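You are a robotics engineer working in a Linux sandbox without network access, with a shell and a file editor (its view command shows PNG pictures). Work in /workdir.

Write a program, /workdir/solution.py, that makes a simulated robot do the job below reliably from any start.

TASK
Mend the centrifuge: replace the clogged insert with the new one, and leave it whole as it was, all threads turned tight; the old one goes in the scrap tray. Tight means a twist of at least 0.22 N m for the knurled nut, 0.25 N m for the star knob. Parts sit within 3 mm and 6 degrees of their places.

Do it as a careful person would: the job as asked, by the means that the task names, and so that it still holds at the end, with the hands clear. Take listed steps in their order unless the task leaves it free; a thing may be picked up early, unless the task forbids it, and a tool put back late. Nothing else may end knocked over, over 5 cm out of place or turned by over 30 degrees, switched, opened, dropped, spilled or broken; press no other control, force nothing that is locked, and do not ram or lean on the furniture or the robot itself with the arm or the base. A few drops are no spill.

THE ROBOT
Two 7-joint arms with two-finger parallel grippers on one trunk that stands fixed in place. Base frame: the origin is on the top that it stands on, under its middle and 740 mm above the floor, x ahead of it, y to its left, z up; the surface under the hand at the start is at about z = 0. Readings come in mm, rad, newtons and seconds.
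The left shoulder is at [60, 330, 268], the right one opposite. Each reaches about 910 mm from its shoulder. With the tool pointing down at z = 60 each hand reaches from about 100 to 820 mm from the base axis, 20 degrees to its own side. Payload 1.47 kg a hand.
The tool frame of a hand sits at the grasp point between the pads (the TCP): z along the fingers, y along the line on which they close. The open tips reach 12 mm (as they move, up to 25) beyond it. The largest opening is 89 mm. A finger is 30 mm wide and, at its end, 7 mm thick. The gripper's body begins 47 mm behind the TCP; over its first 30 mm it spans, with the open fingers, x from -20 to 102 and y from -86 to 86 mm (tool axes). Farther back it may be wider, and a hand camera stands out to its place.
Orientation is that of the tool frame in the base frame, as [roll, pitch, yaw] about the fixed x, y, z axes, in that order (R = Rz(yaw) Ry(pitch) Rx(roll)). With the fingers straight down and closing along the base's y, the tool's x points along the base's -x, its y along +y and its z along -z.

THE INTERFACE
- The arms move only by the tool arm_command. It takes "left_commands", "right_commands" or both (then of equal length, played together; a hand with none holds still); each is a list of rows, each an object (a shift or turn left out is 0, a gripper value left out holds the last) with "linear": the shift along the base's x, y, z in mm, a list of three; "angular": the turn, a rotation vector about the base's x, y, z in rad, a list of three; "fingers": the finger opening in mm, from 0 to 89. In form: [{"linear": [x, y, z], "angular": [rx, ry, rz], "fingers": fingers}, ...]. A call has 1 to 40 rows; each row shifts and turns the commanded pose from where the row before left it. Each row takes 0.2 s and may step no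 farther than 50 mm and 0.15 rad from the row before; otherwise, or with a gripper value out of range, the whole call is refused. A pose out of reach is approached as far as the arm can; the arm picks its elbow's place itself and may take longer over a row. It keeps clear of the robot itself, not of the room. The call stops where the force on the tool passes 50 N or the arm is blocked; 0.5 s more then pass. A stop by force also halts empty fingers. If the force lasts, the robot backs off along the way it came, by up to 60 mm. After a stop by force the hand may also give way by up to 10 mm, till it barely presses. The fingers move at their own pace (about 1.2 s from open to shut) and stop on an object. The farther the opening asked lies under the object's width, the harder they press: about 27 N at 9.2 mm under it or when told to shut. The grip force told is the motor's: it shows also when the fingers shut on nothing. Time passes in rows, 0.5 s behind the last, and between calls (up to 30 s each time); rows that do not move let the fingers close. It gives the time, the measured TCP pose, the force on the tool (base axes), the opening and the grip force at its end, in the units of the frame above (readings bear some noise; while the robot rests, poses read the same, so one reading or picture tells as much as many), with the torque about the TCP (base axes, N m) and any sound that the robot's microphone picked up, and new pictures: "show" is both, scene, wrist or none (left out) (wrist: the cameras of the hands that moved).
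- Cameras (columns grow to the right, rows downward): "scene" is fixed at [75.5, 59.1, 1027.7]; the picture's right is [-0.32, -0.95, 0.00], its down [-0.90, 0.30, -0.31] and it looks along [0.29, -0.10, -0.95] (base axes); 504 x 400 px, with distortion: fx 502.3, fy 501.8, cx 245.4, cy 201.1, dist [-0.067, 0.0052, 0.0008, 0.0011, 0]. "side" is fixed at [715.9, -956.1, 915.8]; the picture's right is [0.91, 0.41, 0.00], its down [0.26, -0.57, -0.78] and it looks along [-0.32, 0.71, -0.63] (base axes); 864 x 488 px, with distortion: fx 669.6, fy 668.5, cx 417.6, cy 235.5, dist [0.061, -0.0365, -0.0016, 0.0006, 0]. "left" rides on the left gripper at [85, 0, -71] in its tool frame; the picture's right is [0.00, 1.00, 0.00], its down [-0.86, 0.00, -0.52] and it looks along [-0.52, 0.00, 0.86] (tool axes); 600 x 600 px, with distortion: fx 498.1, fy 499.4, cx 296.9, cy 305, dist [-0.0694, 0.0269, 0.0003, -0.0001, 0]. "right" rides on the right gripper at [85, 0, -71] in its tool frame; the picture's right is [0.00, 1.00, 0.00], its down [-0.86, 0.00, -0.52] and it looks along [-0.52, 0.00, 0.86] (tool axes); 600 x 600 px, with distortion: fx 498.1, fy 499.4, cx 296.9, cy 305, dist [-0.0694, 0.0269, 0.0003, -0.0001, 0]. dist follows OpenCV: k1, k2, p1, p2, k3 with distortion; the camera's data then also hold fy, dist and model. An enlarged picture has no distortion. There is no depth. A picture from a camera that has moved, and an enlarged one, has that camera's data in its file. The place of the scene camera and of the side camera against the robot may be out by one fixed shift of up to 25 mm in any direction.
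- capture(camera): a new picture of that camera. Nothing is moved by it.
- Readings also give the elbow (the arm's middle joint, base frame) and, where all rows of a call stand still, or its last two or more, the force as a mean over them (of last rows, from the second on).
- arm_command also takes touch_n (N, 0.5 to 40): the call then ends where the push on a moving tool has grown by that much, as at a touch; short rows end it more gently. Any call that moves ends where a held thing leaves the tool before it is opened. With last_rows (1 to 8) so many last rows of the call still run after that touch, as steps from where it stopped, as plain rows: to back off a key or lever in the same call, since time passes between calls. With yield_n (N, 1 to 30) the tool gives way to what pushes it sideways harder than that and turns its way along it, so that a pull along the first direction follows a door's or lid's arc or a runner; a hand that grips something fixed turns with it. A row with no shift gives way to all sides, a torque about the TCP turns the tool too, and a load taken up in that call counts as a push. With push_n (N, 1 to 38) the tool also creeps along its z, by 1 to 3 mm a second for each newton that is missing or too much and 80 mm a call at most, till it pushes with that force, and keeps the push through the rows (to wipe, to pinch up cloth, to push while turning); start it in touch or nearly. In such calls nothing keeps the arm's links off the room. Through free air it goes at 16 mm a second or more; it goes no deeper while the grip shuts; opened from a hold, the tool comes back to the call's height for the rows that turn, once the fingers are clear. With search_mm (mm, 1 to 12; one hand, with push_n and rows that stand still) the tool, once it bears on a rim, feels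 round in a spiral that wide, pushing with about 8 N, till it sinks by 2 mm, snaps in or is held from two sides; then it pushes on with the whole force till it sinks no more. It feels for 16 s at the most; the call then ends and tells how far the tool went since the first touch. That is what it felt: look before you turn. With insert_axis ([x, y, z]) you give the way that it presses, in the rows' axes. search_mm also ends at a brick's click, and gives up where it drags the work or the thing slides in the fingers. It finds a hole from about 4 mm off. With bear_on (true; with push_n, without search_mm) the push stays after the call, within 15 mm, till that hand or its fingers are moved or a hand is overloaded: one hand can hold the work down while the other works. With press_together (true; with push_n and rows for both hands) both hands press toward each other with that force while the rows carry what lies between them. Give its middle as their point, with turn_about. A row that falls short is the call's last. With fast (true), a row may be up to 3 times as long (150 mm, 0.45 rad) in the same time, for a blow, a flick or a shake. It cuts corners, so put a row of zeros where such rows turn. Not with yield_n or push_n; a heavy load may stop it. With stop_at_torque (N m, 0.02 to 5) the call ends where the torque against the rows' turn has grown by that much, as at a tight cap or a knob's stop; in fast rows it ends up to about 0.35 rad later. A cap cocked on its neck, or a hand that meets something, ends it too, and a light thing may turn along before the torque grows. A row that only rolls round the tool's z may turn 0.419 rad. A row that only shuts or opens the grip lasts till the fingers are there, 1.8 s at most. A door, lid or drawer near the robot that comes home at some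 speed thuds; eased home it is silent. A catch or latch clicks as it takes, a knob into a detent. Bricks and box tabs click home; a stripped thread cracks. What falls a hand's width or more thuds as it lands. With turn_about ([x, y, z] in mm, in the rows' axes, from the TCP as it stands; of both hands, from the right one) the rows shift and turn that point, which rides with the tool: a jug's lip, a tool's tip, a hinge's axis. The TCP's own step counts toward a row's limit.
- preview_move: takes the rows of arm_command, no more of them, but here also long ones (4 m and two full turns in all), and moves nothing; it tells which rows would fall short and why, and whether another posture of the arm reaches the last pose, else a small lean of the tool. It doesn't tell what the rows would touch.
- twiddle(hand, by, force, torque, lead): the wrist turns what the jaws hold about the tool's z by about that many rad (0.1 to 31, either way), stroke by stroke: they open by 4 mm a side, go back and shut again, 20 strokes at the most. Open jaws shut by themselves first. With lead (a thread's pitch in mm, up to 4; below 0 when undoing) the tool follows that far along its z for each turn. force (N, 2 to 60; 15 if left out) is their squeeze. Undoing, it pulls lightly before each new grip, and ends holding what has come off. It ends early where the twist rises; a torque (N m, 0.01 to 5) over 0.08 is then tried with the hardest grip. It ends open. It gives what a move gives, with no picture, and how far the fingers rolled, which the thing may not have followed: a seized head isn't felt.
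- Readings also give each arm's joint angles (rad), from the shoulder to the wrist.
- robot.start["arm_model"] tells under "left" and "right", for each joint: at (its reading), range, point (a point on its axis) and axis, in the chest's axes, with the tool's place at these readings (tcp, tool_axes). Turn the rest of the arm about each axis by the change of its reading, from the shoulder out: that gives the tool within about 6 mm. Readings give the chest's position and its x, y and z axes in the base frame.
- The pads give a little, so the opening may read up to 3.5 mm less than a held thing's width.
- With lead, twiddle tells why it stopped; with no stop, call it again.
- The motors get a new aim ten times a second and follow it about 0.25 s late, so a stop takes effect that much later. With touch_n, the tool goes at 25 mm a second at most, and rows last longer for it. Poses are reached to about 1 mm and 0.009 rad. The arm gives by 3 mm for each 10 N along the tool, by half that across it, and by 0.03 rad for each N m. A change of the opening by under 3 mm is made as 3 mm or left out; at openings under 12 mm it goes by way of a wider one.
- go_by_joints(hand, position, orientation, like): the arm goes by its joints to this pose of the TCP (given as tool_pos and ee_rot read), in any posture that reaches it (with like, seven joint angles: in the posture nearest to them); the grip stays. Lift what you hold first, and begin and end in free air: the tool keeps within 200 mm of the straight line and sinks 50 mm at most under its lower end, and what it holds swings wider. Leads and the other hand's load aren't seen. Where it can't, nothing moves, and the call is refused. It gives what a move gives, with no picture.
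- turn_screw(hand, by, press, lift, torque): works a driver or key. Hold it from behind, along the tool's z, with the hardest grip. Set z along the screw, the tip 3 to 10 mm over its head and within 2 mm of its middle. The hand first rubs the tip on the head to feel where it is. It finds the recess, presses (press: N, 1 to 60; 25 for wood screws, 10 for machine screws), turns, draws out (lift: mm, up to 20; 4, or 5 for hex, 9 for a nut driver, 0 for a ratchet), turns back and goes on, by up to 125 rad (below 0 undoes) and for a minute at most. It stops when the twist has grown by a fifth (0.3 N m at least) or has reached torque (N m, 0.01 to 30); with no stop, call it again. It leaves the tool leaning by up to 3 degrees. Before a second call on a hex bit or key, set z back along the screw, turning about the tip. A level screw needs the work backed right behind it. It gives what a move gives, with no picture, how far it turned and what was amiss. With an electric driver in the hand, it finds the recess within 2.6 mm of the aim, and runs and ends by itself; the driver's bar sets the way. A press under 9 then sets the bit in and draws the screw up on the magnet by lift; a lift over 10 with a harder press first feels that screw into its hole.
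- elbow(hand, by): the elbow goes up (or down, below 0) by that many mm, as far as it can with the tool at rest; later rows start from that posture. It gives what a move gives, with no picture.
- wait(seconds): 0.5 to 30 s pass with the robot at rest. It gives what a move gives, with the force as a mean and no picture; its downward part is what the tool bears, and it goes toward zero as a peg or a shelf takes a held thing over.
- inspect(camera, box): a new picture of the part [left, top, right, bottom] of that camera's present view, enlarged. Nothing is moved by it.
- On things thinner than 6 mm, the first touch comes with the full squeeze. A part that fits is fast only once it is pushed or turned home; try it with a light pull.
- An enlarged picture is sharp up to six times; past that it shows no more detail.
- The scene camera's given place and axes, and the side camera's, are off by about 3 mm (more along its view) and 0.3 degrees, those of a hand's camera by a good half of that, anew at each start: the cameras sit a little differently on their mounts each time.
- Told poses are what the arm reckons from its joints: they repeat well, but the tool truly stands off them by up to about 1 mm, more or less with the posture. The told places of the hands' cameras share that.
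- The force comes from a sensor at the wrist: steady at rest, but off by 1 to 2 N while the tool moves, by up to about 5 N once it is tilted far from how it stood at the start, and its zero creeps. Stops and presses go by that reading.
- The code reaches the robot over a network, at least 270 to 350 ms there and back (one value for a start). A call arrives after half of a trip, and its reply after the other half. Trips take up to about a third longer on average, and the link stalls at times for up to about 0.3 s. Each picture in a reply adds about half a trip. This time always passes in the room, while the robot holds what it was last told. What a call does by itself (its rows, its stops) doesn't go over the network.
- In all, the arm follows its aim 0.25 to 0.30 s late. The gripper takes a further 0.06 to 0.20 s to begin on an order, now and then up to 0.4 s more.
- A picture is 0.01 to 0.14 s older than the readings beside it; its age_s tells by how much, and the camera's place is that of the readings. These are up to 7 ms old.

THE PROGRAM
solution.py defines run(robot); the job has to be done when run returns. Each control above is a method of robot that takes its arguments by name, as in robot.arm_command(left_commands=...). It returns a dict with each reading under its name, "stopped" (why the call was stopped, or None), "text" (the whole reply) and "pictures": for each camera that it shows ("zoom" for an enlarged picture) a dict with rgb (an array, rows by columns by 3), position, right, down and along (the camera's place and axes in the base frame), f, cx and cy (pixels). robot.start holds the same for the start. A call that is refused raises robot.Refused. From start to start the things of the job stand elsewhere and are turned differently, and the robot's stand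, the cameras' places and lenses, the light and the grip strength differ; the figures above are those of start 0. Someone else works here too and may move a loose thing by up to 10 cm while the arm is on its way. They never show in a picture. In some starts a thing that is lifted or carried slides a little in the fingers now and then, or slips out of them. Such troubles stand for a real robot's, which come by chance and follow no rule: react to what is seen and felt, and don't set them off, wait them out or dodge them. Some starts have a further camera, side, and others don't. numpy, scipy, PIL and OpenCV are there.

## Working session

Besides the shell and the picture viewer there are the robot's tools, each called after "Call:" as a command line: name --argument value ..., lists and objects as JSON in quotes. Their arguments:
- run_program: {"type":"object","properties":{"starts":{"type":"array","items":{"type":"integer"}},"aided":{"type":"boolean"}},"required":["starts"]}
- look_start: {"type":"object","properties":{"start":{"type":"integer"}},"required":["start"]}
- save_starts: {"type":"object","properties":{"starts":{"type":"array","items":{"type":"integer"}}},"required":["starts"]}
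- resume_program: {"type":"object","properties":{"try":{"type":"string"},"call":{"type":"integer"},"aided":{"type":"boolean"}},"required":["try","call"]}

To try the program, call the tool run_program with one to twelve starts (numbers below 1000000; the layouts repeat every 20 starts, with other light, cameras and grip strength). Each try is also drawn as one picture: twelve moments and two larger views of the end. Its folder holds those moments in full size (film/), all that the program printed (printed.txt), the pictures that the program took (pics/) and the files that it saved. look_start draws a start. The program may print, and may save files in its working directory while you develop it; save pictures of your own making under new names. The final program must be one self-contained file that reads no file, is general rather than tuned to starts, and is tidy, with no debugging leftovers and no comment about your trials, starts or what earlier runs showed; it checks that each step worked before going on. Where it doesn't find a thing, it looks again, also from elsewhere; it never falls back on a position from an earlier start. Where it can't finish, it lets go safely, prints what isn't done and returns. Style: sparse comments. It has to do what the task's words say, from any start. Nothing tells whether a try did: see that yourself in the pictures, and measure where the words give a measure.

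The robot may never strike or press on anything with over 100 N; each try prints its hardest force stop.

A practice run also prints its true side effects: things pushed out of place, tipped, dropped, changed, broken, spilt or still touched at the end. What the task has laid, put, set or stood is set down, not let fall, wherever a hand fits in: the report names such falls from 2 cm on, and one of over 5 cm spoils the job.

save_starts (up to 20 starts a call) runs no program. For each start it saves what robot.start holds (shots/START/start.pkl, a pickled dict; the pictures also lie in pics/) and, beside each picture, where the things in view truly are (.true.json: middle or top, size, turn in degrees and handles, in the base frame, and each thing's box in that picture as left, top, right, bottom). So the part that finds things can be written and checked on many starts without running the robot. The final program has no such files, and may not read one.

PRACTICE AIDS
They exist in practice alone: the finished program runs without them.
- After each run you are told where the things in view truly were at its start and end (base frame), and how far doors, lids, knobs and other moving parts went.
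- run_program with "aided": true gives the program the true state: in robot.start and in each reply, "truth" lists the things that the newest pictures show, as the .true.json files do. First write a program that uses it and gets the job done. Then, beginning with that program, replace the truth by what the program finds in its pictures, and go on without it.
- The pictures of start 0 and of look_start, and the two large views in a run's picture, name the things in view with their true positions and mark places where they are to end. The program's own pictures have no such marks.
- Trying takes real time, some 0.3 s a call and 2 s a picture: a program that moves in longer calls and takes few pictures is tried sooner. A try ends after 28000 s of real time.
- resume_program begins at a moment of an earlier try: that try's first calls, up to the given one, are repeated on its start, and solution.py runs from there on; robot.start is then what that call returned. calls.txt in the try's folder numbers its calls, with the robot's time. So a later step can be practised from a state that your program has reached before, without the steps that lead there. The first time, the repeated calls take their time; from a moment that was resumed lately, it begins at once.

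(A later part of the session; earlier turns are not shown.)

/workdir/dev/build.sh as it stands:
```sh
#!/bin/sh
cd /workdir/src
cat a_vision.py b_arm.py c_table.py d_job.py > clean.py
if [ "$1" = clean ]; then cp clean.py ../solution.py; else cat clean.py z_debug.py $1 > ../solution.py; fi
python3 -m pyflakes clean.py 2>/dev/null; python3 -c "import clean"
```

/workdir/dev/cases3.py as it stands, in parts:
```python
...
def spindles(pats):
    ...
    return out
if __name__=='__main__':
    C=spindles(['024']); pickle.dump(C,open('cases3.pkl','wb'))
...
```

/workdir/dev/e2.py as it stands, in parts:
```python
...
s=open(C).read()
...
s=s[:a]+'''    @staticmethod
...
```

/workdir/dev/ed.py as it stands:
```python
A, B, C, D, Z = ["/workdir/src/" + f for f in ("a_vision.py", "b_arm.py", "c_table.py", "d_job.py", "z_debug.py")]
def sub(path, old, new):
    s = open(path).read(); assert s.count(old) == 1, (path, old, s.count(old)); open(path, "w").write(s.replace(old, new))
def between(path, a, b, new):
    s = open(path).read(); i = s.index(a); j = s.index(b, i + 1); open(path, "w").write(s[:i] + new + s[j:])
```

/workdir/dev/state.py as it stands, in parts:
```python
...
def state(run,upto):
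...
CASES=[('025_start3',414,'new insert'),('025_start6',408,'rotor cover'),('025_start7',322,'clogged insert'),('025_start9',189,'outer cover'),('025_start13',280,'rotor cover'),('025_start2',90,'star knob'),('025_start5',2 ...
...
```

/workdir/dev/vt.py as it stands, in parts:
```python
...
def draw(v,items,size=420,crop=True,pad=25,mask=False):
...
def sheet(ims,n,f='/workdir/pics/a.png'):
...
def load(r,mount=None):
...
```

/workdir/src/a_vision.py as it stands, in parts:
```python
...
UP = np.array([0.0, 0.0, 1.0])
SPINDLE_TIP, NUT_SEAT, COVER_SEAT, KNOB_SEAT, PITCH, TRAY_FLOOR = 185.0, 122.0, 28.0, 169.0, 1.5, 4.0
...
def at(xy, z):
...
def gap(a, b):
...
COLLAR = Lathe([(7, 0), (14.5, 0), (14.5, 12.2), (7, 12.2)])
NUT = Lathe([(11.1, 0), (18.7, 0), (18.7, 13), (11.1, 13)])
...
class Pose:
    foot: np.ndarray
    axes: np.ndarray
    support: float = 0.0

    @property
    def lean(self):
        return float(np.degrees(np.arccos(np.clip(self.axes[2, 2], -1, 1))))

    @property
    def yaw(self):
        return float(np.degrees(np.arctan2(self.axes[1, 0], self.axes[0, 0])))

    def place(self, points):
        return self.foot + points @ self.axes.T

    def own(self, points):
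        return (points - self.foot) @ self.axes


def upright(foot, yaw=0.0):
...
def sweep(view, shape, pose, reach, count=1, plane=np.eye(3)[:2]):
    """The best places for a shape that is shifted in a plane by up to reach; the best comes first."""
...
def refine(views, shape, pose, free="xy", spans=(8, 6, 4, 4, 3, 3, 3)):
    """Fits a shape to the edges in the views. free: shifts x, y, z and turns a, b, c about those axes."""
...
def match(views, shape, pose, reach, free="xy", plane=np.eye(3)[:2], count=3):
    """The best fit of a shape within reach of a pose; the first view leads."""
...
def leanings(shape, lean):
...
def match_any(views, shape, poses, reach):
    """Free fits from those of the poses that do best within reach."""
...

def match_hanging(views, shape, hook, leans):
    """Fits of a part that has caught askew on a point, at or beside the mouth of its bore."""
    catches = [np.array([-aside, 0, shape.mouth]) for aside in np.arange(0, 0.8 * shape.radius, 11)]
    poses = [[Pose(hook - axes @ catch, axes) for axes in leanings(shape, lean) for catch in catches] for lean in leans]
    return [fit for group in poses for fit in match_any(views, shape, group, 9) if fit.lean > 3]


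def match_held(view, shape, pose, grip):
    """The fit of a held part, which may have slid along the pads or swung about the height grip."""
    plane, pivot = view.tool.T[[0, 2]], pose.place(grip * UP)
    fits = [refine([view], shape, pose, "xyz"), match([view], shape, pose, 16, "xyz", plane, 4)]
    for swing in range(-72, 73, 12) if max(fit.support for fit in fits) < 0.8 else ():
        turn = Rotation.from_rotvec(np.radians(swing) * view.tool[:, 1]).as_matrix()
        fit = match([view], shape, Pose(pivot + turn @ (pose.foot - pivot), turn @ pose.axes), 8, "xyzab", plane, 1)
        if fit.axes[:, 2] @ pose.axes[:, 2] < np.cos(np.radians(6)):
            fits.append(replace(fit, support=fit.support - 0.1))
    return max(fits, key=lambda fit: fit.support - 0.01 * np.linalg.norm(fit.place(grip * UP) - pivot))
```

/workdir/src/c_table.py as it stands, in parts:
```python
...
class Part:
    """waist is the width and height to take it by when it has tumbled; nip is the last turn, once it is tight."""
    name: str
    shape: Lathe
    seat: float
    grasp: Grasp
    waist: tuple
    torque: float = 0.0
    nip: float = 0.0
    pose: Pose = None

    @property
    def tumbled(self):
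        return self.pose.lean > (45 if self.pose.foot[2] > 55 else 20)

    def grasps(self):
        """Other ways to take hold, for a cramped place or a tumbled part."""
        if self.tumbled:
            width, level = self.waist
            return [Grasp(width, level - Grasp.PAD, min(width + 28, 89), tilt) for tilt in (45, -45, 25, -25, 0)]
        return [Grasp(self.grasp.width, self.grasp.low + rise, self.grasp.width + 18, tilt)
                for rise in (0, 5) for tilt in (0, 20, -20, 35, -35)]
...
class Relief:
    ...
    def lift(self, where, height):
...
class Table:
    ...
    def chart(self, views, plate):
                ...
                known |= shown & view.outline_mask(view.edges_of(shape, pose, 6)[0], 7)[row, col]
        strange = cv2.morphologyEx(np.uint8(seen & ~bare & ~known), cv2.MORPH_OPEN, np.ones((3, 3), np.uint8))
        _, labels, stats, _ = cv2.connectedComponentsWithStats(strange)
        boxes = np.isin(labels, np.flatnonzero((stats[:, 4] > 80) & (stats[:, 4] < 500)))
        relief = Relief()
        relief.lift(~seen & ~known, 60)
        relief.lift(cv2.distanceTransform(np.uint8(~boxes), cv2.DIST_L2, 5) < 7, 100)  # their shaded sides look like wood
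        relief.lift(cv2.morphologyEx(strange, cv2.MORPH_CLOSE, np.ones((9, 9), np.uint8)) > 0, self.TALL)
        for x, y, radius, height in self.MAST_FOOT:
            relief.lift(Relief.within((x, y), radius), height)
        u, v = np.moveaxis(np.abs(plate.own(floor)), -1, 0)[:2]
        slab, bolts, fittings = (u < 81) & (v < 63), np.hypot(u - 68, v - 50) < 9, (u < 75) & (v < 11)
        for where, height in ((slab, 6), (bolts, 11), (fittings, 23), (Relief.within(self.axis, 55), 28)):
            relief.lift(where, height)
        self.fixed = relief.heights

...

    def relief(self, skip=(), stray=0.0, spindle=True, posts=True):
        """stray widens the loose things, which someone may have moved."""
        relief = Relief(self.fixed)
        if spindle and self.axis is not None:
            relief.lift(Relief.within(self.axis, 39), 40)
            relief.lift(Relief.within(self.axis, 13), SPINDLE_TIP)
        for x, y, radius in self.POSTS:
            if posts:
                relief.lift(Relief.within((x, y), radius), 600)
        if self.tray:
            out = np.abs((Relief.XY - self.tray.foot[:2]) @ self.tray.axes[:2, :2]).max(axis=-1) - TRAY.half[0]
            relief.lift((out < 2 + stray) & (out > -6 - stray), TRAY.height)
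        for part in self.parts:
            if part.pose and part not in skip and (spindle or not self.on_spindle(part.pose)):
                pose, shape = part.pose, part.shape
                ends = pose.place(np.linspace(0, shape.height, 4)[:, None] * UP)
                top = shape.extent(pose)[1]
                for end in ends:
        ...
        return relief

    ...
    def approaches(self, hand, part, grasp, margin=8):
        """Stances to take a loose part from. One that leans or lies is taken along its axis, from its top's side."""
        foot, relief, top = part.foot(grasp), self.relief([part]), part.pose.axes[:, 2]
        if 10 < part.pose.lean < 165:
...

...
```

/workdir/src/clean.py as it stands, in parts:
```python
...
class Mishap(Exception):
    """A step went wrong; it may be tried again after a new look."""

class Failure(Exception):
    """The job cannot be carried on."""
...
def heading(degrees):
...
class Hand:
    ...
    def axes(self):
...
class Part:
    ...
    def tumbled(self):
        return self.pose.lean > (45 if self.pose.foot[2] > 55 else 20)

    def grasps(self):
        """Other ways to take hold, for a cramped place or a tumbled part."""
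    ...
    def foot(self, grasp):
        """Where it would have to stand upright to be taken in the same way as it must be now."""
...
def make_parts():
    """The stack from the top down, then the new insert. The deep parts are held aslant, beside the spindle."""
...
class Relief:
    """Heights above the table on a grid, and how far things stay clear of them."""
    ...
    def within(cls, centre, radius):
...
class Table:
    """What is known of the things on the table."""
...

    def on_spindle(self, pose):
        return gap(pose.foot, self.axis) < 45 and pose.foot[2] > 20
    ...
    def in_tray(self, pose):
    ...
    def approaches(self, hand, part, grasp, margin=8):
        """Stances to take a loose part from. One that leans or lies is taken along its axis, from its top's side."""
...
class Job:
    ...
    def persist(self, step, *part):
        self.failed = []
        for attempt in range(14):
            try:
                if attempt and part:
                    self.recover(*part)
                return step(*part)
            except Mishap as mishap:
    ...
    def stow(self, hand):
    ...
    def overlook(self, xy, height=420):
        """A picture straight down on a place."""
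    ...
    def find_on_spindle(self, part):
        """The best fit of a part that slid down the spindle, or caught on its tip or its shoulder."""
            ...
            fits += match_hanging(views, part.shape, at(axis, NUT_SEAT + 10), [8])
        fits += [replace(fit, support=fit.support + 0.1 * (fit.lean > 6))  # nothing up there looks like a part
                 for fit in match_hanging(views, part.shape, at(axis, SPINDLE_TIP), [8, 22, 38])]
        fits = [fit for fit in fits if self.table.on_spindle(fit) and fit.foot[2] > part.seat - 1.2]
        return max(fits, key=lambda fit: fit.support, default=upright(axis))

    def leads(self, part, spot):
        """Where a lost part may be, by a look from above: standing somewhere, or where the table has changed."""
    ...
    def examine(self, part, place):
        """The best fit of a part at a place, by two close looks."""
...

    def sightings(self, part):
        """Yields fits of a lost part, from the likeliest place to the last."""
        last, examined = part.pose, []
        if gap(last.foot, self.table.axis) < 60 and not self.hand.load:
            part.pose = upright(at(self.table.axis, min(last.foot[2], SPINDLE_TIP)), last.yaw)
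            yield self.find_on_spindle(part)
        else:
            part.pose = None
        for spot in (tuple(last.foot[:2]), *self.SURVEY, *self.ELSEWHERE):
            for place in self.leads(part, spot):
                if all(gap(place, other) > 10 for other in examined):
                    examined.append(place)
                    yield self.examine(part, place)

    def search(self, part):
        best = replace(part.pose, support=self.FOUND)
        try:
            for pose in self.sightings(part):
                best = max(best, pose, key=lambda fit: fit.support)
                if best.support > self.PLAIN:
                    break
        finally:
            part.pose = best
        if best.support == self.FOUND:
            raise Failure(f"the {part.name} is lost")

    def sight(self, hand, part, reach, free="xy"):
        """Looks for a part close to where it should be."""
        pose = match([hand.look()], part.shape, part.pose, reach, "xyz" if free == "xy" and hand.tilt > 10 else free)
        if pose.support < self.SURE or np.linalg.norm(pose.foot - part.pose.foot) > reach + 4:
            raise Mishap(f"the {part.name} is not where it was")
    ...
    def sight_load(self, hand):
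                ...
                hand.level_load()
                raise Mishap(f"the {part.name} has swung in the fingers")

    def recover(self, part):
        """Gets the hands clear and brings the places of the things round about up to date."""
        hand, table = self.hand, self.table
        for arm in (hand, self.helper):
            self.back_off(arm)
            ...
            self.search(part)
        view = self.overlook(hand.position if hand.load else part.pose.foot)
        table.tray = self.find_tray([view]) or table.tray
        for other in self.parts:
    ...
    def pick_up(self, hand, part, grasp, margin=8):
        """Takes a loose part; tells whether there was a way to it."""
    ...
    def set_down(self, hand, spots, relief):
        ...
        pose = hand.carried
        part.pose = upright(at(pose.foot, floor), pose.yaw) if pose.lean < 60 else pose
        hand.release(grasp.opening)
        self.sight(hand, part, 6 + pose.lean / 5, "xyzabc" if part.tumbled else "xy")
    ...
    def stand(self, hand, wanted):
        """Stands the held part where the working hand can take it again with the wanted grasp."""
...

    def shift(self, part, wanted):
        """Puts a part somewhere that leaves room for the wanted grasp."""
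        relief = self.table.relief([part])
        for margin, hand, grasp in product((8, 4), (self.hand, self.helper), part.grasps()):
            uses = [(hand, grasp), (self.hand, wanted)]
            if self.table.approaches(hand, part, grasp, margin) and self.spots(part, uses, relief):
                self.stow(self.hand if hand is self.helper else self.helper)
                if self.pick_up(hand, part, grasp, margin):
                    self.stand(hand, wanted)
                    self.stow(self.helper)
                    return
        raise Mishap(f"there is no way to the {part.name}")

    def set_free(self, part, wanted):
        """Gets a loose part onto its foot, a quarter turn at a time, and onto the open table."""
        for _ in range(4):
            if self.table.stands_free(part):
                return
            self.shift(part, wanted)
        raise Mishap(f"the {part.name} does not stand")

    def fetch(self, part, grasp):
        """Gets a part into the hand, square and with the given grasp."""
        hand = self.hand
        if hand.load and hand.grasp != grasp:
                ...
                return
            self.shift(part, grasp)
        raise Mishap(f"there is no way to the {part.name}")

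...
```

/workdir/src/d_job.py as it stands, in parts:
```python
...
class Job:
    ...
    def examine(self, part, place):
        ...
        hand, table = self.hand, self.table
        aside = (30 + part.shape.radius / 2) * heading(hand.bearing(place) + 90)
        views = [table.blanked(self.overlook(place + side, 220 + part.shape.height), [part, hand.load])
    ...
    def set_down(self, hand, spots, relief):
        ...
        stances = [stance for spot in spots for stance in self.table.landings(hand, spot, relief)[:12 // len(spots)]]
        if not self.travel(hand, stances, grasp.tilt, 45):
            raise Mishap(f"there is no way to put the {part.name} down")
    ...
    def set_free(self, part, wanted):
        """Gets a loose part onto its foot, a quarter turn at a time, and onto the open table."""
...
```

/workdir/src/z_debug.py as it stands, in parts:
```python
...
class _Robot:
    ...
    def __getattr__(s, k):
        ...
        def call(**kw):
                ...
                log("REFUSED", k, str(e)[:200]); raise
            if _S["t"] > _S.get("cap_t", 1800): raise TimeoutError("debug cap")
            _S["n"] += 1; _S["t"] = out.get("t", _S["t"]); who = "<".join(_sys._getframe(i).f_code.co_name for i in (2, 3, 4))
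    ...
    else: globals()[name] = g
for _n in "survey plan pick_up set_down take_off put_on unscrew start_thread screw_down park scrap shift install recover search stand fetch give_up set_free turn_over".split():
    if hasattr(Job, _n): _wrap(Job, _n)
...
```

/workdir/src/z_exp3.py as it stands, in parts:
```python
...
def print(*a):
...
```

```bash
cd /workdir/dev; cat > /tmp/x.py <<'EOF'
from ed import *
between(A,'def match_hanging','def match_held','''def match_hanging(views, shape, hook, leans):
    """Fits of a part that has caught askew on a point, at or beside the mouth of its bore."""
    catches = [np.array([-aside, 0, shape.mouth]) for aside in np.arange(0, 0.8 * shape.radius, 11)]
    poses = [[Pose(hook - axes @ catch, axes) for axes in leanings(shape, lean) for catch in catches] for lean in leans]
    return [fit for group in poses for fit in match_any(views, shape, group, 9)
            if fit.lean > 3 and np.hypot(*fit.own(hook)[:2]) < shape.radius - 3]


''')
sub(B,'''class Failure(Exception):''','''class Swing(Mishap):
    """The held part has turned in the fingers; nothing else has changed."""


class Failure(Exception):''')
sub(C,'''self.pose.lean > (45 if self.pose.foot[2] > 55 else 20)''','''self.pose.lean > 45''')
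sub(C,'''    def on_spindle(self, pose):''','''    def narrow(self, place):
        """Gives up some of the margin round the strange things near a place; the hand has to feel its way there."""
        near = Relief.within(place, 160) & (self.fixed >= 60) & ~Relief.within((20, 0), 130)
        self.fixed[near] = cv2.erode(self.fixed, np.ones((5, 5), np.uint8))[near]

    def on_spindle(self, pose):''')
sub(C,'''    @property
    def tumbled(self):''','''    @property
    def middle(self):
        return self.pose.place(self.shape.height / 2 * UP)

    @property
    def tumbled(self):''')
between(D,'''        fits += [replace(fit, support=fit.support + 0.1 * (fit.lean > 6))''','''    def leads''','''        fits += match_hanging(views, part.shape, at(axis, SPINDLE_TIP), [8, 22, 38])
        fits = [fit for fit in fits if self.table.on_spindle(fit) and fit.foot[2] > part.seat - 1.2]
        fit = max(fits, key=lambda fit: fit.support, default=upright(axis))
        return replace(fit, support=fit.support + 0.1 * (part.shape is not NUT))  # only the nut has a look-alike there

''')
between(D,'''    def sightings''','''    def sight(self''','''    def sightings(self, part):
        """Yields fits of a lost part, from the likeliest place to the last."""
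        last, axis, examined = part.pose, self.table.axis, []
        spots = [tuple(last.foot[:2]), *self.SURVEY, *self.ELSEWHERE]
        if not self.hand.load:
            spots.insert(0 if gap(last.foot, axis) < 90 and last.foot[2] > 20 else 1 if last.foot[2] > 100 else 5, None)
        part.pose = upright(at(axis, SPINDLE_TIP - part.shape.mouth))  # the hand keeps clear of it, should it hang there
        for spot in spots:
            if spot is None:
                yield self.find_on_spindle(part)
                continue
            for place in self.leads(part, spot):
                if all(gap(place, other) > 10 for other in examined):
                    examined.append(place)
                    yield self.examine(part, place)

    def search(self, part):
        least = self.FOUND if part.shape.radius < 25 else self.SURE - 0.04  # little else passes for a large part
        best = replace(part.pose, support=least)
        try:
            for pose in self.sightings(part):
                best = max(best, pose, key=lambda fit: fit.support)
                if best.support > self.PLAIN:
                    break
        finally:
            part.pose = best
        if best.support == least:
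            raise Failure(f"the {part.name} is lost")

''')
sub(D,'''raise Mishap(f"the {part.name} has swung''','''raise Swing(f"the {part.name} has swung''')
sub(D,'''        self.failed = []
        for attempt in range(14):
            try:
                if attempt and part:
                    self.recover(*part)
''','''        self.failed, trouble = [], None
        for _ in range(14):
            try:
                if trouble and part:
                    self.recover(*part, trouble)
''')
sub(D,'''    def recover(self, part):''','''    def recover(self, part, trouble):''')
sub(D,'''        view = self.overlook(hand.position if hand.load else part.pose.foot)
        table.tray''','''        if not isinstance(trouble, Swing):
            with suppress(Mishap):
                self.check_round(part, self.overlook(hand.position if hand.load else part.pose.foot))

    def check_round(self, part, view):
        hand, table = self.hand, self.table
        table.tray''')
sub(D,'''        """Gets the hands clear and brings the places of the things round about up to date."""
        hand, table = self.hand, self.table
''','''        """Gets the hands clear and brings the places of the things round about up to date."""
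        hand = self.hand
''')
between(D,'''    def shift(self''','''    def set_free''','''    def shift(self, part, wanted):
        """Puts a part somewhere that leaves room for the wanted grasp; tells whether there was a way to it."""
        relief = self.table.relief([part])
        for margin, hand, grasp in product((8, 4), (self.hand, self.helper), part.grasps()):
            uses = [(hand, grasp), (self.hand, wanted)]
            if self.table.approaches(hand, part, grasp, margin) and self.spots(part, uses, relief):
                self.stow(self.hand if hand is self.helper else self.helper)
                if self.pick_up(hand, part, grasp, margin):
                    self.stand(hand, wanted)
                    self.stow(self.helper)
                    return True
        return False

    def make_room(self, part):
        """Moves the nearest loose part away from one that cannot be got at."""
        table = self.table
        self.rooms[part.name] = [at(part.middle, 0) + 70 * heading(np.arange(0, 360, 30))]
        loose = [other for other in self.parts if other is not part and not table.on_spindle(other.pose)
                 and not table.in_tray(other.pose) and gap(other.middle, part.middle) < other.shape.radius + 110]
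        if not any(self.shift(other, other.grasp) for other in sorted(loose, key=lambda o: gap(o.middle, part.middle))):
            table.narrow(part.middle)
            raise Mishap(f"there is no way to the {part.name}")

''')
sub(D,'''            self.shift(part, wanted)
        raise''','''            if not self.shift(part, wanted):
                self.make_room(part)
        raise''')
sub(D,'''            self.shift(part, grasp)
        raise''','''            if not self.shift(part, grasp):
                self.make_room(part)
        raise''')
EOF
PYTHONPATH=. python3 /tmp/x.py; ./build.sh
```

```text
(no output)
```

```bash
cd /workdir/dev; cat > /tmp/x.py <<'EOF'
from ed import *
sub(D,'''        fit = max(fits, key=lambda fit: fit.support, default=upright(axis))
        return replace(fit, support=fit.support + 0.1 * (part.shape is not NUT))  # only the nut has a look-alike there
''','''        return max(fits, key=lambda fit: fit.support, default=upright(axis))
''')
EOF
PYTHONPATH=. python3 /tmp/x.py; ./build.sh; cat > t30.py <<'EOF'
from vt import *
from multiprocessing import Pool
import cases3
C=cases3.spindles(['025'])+[c for c in cases3.spindles(['024']) if c['shape'] in ('CONE',)]
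parts=make_parts(); names=[p.name for p in parts]
class H:
    def __init__(s,views): s.views=list(views); s.axes=views[1].tool
    def neutral(s,a): return 0
    def rest(s): pass
    def look(s): return s.views.pop(0)
def one(e):
    c,k=e; j=Job.__new__(Job); j.hand=H([load(r) for r in c['recs']]); j.table=Table(parts); j.table.axis=c['axis']; j.travel=lambda *a,**k:True
    return j.find_on_spindle(parts[k])
if __name__=='__main__':
    E=[]; seen=set()
    for c in C:
        k=names.index(c['name'])
        if (c['run'],k) in seen: continue
        seen.add((c['run'],k)); E.append((c,k))
        if k in (2,5,6): E.append((c,k-1))
    for (c,k),f in sorted(zip(E,Pool(2).map(one,E)),key=lambda e:e[0][1]):
        t=c['truth']; on=names[k]==c['name'] and t and gap(t['centre'],c['axis'])<40
        print(c['run'],names[k],'ON  l%.0f z%.0f'%(t['tilt'],t['centre'][2]) if on else 'absent','%.2f l%.0f z%.1f'%(f.support,f.lean,f.foot[2]))
EOF
time python3 t30.py
```

```text
025_start0 outer cover absent 0.93 l19 z60.2
025_start2 outer cover absent 0.26 l0 z27.2
025_start6 outer cover ON  l7 z133 0.91 l7 z62.8
025_start0 thrust collar absent 0.22 l22 z190.1
025_start2 thrust collar ON  l0 z141 0.00 l0 z0.0
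025_start0 knurled nut absent 0.19 l18 z185.8
025_start9 knurled nut ON  l0 z138 0.62 l0 z130.5
024_start0 rotor cover absent 0.34 l0 z36.8
024_start0 separator cone absent 0.17 l8 z171.6
025_start11 new insert absent 0.24 l36 z170.4
025_start19 new insert absent 0.26 l0 z41.0
025_start7 new insert absent 0.24 l38 z172.4
real	0m24.990s
user	0m45.947s
sys	0m0.434s
```

```bash
cd /workdir/dev; cat > t37.py <<'EOF'
from vt import *
import cases3
C=[c for c in cases3.spindles(['025']) if c['run']=='025_start2' and c['shape']=='COLLAR']
c=C[0]; views=[load(r) for r in c['recs']]; axis=c['axis']; s=135; half=25
f=match(views,COLLAR,upright(at(axis,s+half)),half+2,"xyz",np.array([UP,0.03*views[1].tool[:,1]])); print(f,axis)
print([ (g.foot.round(1),round(g.support,2)) for g in sweep(views[0],COLLAR,upright(at(axis,s+half)),half+2,3,np.array([UP,0.03*views[1].tool[:,1]]))])
g=refine(views,COLLAR,upright(at(axis,135)),'xyz'); print(g); g2=refine(views,COLLAR,upright(at(axis,135)),'z'); print(g2)
sheet([draw(v,[(COLLAR,p)],300,pad=45) for p in (f,g2) for v in views],4)
EOF
python3 t37.py
```

```text
Pose(foot=array([320.99481629, 100.89782396, 133.56526152]), axes=array([[1., 0., 0.],
       [0., 1., 0.],
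       [0., 0., 1.]]), support=0.625427633523941) [321.39635535 101.34834986   0.        ]
[(array([322.3, 101.6, 135.3]), 0.66), (array([321.7, 101.4, 133.9]), 0.65), (array([320.9, 101.2, 132.6]), 0.65)]
Pose(foot=array([320.93325485, 100.86129411, 133.45819009]), axes=array([[1., 0., 0.],
       [0., 1., 0.],
       [0., 0., 1.]]), support=0.6250140070915222)
Pose(foot=array([321.39635535, 101.34834986, 134.26929306]), axes=array([[1., 0., 0.],
       [0., 1., 0.],
       [0., 0., 1.]]), support=0.622210294008255)
```

View /workdir/pics/a.png

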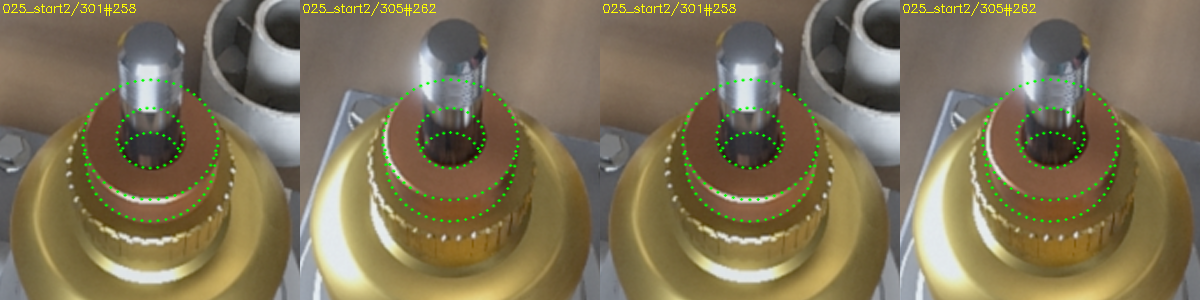

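```bash
cd /workdir/dev; sed -i 's/part.seat - 1.2\]/part.seat - 3]/' ../src/d_job.py; ./build.sh; cat > t38.py <<'EOF'
from state import *
for run,n,name in CASES:
    r,j,P=state(run,n); p=P[name]; out=[]
    sh=Job.shift
    def shift(part,w):
        ok=sh(j,part,w); out.append('%s:%s'%(part.name.split()[1],ok and '%s l%.0f'%(j.hand.grasp and j.hand.grasp.tilt,part.pose.lean))); return ok
    j.shift=shift
    for k in range(5):
        try: j.set_free(p,p.grasp); out.append('OK'); break
        except (Mishap,Failure) as e: out.append('!'+str(e)[:22])
    print(run,name,out)
EOF
time python3 t38.py
```

```text
025_start3 new insert ['insert:False', 'collar:0 l0', 'insert:False', '!there is no way to the', 'insert:False', '!there is no way to the', 'insert:False', '!there is no way to the', 'insert:False', '!there is no way to the', 'insert:-58.0 l0', 'OK']
025_start6 rotor cover ['cover:False', 'cover:0 l0', 'cover:0.34358345052976347 l90', 'cover:0.0 l90', 'cover:False', 'nut:0 l0', '!the rotor cover does n', 'cover:False', '!there is no way to the', 'cover:0.0 l90', 'cover:-45.0 l0', 'OK']
025_start7 clogged insert ['insert:False', 'collar:False', 'cover:0 l0', 'insert:45.0 l0', 'OK']
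025_start9 outer cover ['cover:False', '!there is no way to the', 'cover:0.00807172779265386 l90', 'cover:-44.999999999999964 l0', 'OK']
025_start13 rotor cover ['cover:False', '!there is no way to the', 'cover:False', '!there is no way to the', 'cover:False', '!there is no way to the', 'cover:False', '!there is no way to the', 'cover:False', '!there is no way to the']
025_start2 star knob ['knob:False', '!there is no way to the', 'knob:-45.07933399324631 l90', 'knob:-45.000000000000014 l0', 'OK']
025_start5 rotor cover ['cover:False', '!there is no way to the', 'cover:False', '!there is no way to the', 'cover:False', '!there is no way to the', 'cover:False', '!there is no way to the', 'cover:-44.322002603875795 l0', 'OK']
025_start16 separator cone ['cone:25.620556171161443 l0', 'OK']
025_start16 clogged insert ['insert:False', 'cover:0 l0', 'insert:-58.0 l0', 'OK']
real	0m40.659s
user	0m39.361s
sys	0m1.451s
```

```bash
cd /workdir/dev; cat > /tmp/x.py <<'EOF'
from ed import *
between(C,'    def narrow(self, place):','    def on_spindle','')
sub(C,'''        for x, y, radius, height in self.MAST_FOOT:
            relief.lift(Relief.within((x, y), radius), height)
        u, v''','''        u, v''')
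sub(C,'''    def relief(self, skip=(), stray=0.0, spindle=True, posts=True):
        """stray widens the loose things, which someone may have moved."""
        relief = Relief(self.fixed)
''','''    def relief(self, skip=(), stray=0.0, spindle=True, posts=True, trim=0):
        """stray widens the loose things, which someone may have moved; trim cuts cells off the vague obstacles."""
        relief = Relief(np.where(self.fixed < 60, self.fixed, cv2.erode(self.fixed, np.ones((2 * trim + 1,) * 2))))
        for x, y, radius, height in self.MAST_FOOT:
            relief.lift(Relief.within((x, y), radius), height)
''')
sub(C,'''foot, relief, top = part.foot(grasp), self.relief([part]), part.pose.axes[:, 2]''','''foot, relief, top = part.foot(grasp), self.relief([part], trim=part.trim), part.pose.axes[:, 2]''')
sub(C,'''    pose: Pose = None

    @property
    def middle''','''    pose: Pose = None
    trim: int = 0

    @property
    def middle''')
sub(D,'''            table.narrow(part.middle)
''','''            part.trim = min(part.trim + 4, 8)
''')
sub(D,'''        part.pose = upright(at(pose.foot, floor), pose.yaw) if pose.lean < 60 else pose
''','''        part.pose, part.trim = upright(at(pose.foot, floor), pose.yaw) if pose.lean < 60 else pose, 0
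''')
sub(D,'''"""Moves the nearest loose part away from one that cannot be got at."""''','''"""Moves the nearest loose part away from one that cannot be got at, or else lets the hand feel its way closer."""''')
EOF
PYTHONPATH=. python3 /tmp/x.py; ./build.sh; grep -n "heights=None" -A3 ../src/c_table.py; python3 t38.py
```

```text
84:    def __init__(self, heights=None):
85-        self.heights = np.zeros(self.SIZE) if heights is None else heights.copy()
86-        self.levels = self.distances = None
87-
025_start3 new insert ['insert:False', 'collar:0 l0', 'insert:False', '!there is no way to the', 'insert:False', '!there is no way to the', 'insert:-58.0 l0', 'OK']
025_start6 rotor cover ['cover:False', 'cover:0 l0', 'cover:0.34358345052976347 l90', 'cover:0.0 l90', 'cover:False', 'nut:0 l0', '!the rotor cover does n', 'cover:False', '!there is no way to the', 'cover:-58.0 l0', 'OK']
025_start7 clogged insert ['insert:False', 'collar:False', 'cover:0 l0', 'insert:45.0 l0', 'OK']
025_start9 outer cover ['cover:False', '!there is no way to the', 'cover:0.00807172779265386 l90', 'cover:-44.999999999999964 l0', 'OK']
025_start13 rotor cover ['cover:False', '!there is no way to the', 'cover:False', '!there is no way to the', 'cover:False', '!there is no way to the', 'cover:False', '!there is no way to the', 'cover:False', '!there is no way to the']
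025_start2 star knob ['knob:False', '!there is no way to the', 'knob:-45.07933399324631 l90', 'knob:-44.99999999999997 l0', 'OK']
025_start5 rotor cover ['cover:False', '!there is no way to the', 'cover:False', '!there is no way to the', 'cover:-44.322002603875795 l0', 'OK']
025_start16 separator cone ['cone:25.620556171161443 l0', 'OK']
025_start16 clogged insert ['insert:False', 'cover:0 l0', 'insert:-58.0 l0', 'OK']
```

```bash
cd /workdir/dev; awk '{n=substr($2,2)+0} n>=458 && n<=496' ../runs/025_start5/log.txt | grep "fallen\|examine\|sight\|truth\|PRINT\|pick_up\|shift" | cut -c1-200 | head -20; awk '{n=substr($2,2)+0} n>=206 && n<=272' ../runs/025_start16/log.txt | grep "send\|examine\|spindle\|PRINT" | grep -v "rest<\|_follow2" | cut -c1-220 | head;  awk '{n=substr($2,2)+0} n>=200 && n<=206' ../runs/025_start16/log.txt | grep send| cut -c1-200
```

```text
959 #458 PRINT DROP; looking again
977 #472    fallen 2 [397.0, -148.0, 0.0] P([394.7, -148.36, -0.51] y0 l0 s0.90) truth [([393.0, -150.0, 7.0], 0), ([393.0, -150.0, 40.0], 0)]
977 #472 < examine clogged insert [396.5, -147.8, 27.0] = P([394.7, -148.36, 0.0] y0 l0 s0.90)
1000 #488    fallen 2 [450.0, -142.0, 0.0] P([449.91, -142.08, 0.68] y-31 l3 s0.75) truth [([449.0, -144.0, 11.0], 0)]
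1000 #488 < examine star knob [450.2, -141.6, 11.0] = P([449.91, -142.08, 0.0] y-31 l0 s0.75)
1000 #488 > shift clogged insert G(64 11.0 t0)
1000 #488 > pick_up right clogged insert G(64 11.0 t0) 8
1007 #491   r send<feel<pick_up 1 [394.4, -148.1, 109.0] q7 13 F [-0.6, -0.4, 0.1] Tz 0.01 w 82.1 0.0  
1007 #492    sight INSERT P([388.38, -150.52, 3.1] y0 l2 s0.76) d [-6.32, -2.16, 3.1]
1007 #492       truth clogged insert err [-4.3, -1.3, -9.9]
1009 #493   r send<settle<pick_up 3 [388.6, -150.5, 108.6] q7 12 F [-0.4, -0.4, 0.2] Tz 0.0 w 82.1 0.2  
1013 #494   r send<feel<pick_up 4 [388.1, -150.4, 33.9] q7 19 F [-0.4, -0.3, 0.4] Tz 0.0 w 82.1 0.1  
1013 #495    sight INSERT P([385.51, -152.47, 3.34] y0 l1 s0.35) d [-2.86, -1.95, 0.24]
1013 #495       truth clogged insert err [-7.2, -3.0, -9.7]
1013 #495 ! pick_up the clogged insert is not where it was
1013 #495 ! shift the clogged insert is not where it was
1013 #495 PRINT the clogged insert is not where it was; looking again
443 #206 PRINT the knurled nut slipped out of the fingers; looking again
445 #207   r send<fingers<back_off 1 [294.8, 103.3, 167.3] q7 -156 F [0.1, 0.0, -0.1] Tz 0.0 w 59.6 0.0  ['heard: thud, thud, thud']
447 #208   r send<feel<back_off 2 [294.9, 103.7, 192.7] q7 -158 F [0.0, 0.5, -0.4] Tz -0.01 w 59.6 0.0  
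514 #247 < examine knurled nut [772.2, 122.5, 6.5] = P([765.48, 101.09, 20.67] y105 l88 s0.23)
563 #272 < examine knurled nut [512.9, -794.2, 6.5] = P([502.03, -787.14, 9.69] y-165 l32 s0.35)
433 #200   r send<fingers<close_on 1 [369.3, 149.8, 158.8] q7 136 F [-0.6, 0.2, 0.2] Tz -0.01 w 37.2 27.1  
436 #201   r send<roll<unscrew 14 [369.6, 149.7, 160.4] q7 -149 F [0.0, 0.1, -0.7] Tz -0.01 w 37.2 27.7  
438 #202   r send<is_threaded<g 2 [370.0, 149.7, 163.7] q7 -150 F [0.1, 0.2, -1.0] Tz -0.01 w 37.2 27.2  
439 #203   r send<feel<lift_off 1 [370.0, 149.7, 173.9] q7 -150 F [0.1, 0.2, -1.3] Tz -0.01 w 37.2 27.1  
441 #204   r send<follow<_follow2 4 [369.9, 149.7, 233.5] q7 -151 F [-0.2, 0.4, -1.3] Tz 0.0 w 37.2 26.8  
443 #206   r send<follow<_follow2 40 [294.8, 103.6, 167.6] q7 -156 F [0.3, -0.2, 0.2] Tz 0.0 w 14.7 0.8 stopped in row 7 (right hand): the held thing left the tool; the commanded pose is now the ['hea
```

```bash
cd /workdir/dev; sed -i 's/self.travel(hand, stances, grasp.tilt, 45)/self.travel(hand, stances, grasp.tilt, 30)/; s/aside = (30 + part.shape.radius \/ 2)/aside = (45 + part.shape.radius \/ 2)/' ../src/d_job.py; sed -i 's/_S.get("cap_t", 1800)/_S.get("cap_t", 2200)/; s/ survey plan pick_up/ survey plan pick_up/; s/give_up set_free turn_over/give_up set_free turn_over make_room/' ../src/z_debug.py; ./build.sh; python3 mock.py 2>&1 | grep "FAIL\|sum"
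```

```text
sum 30.4 time 474 cpu 4 [0, 1, 2, 3, 4, 5, 6, 7, 8, 9, 10, 11, 12, 13, 14, 15, 16, 17, 18, 19]
```

```bash
cd /workdir; ls; wc -l src/*.py solution.py; cat dev/build.sh
```

```text
dev
log.txt
pics
runs
shots
solution.py
src
start0
t0.py
   501 src/a_vision.py
   273 src/b_arm.py
   335 src/c_table.py
  1726 src/clean.py
   617 src/d_job.py
    98 src/z_debug.py
    55 src/z_exp.py
    77 src/z_exp2.py
    46 src/z_exp3.py
  1824 solution.py
  5552 total
#!/bin/sh
cd /workdir/src
cat a_vision.py b_arm.py c_table.py d_job.py > clean.py
if [ "$1" = clean ]; then cp clean.py ../solution.py; else cat clean.py z_debug.py $1 > ../solution.py; fi
python3 -m pyflakes clean.py 2>/dev/null; python3 -c "import clean"
```

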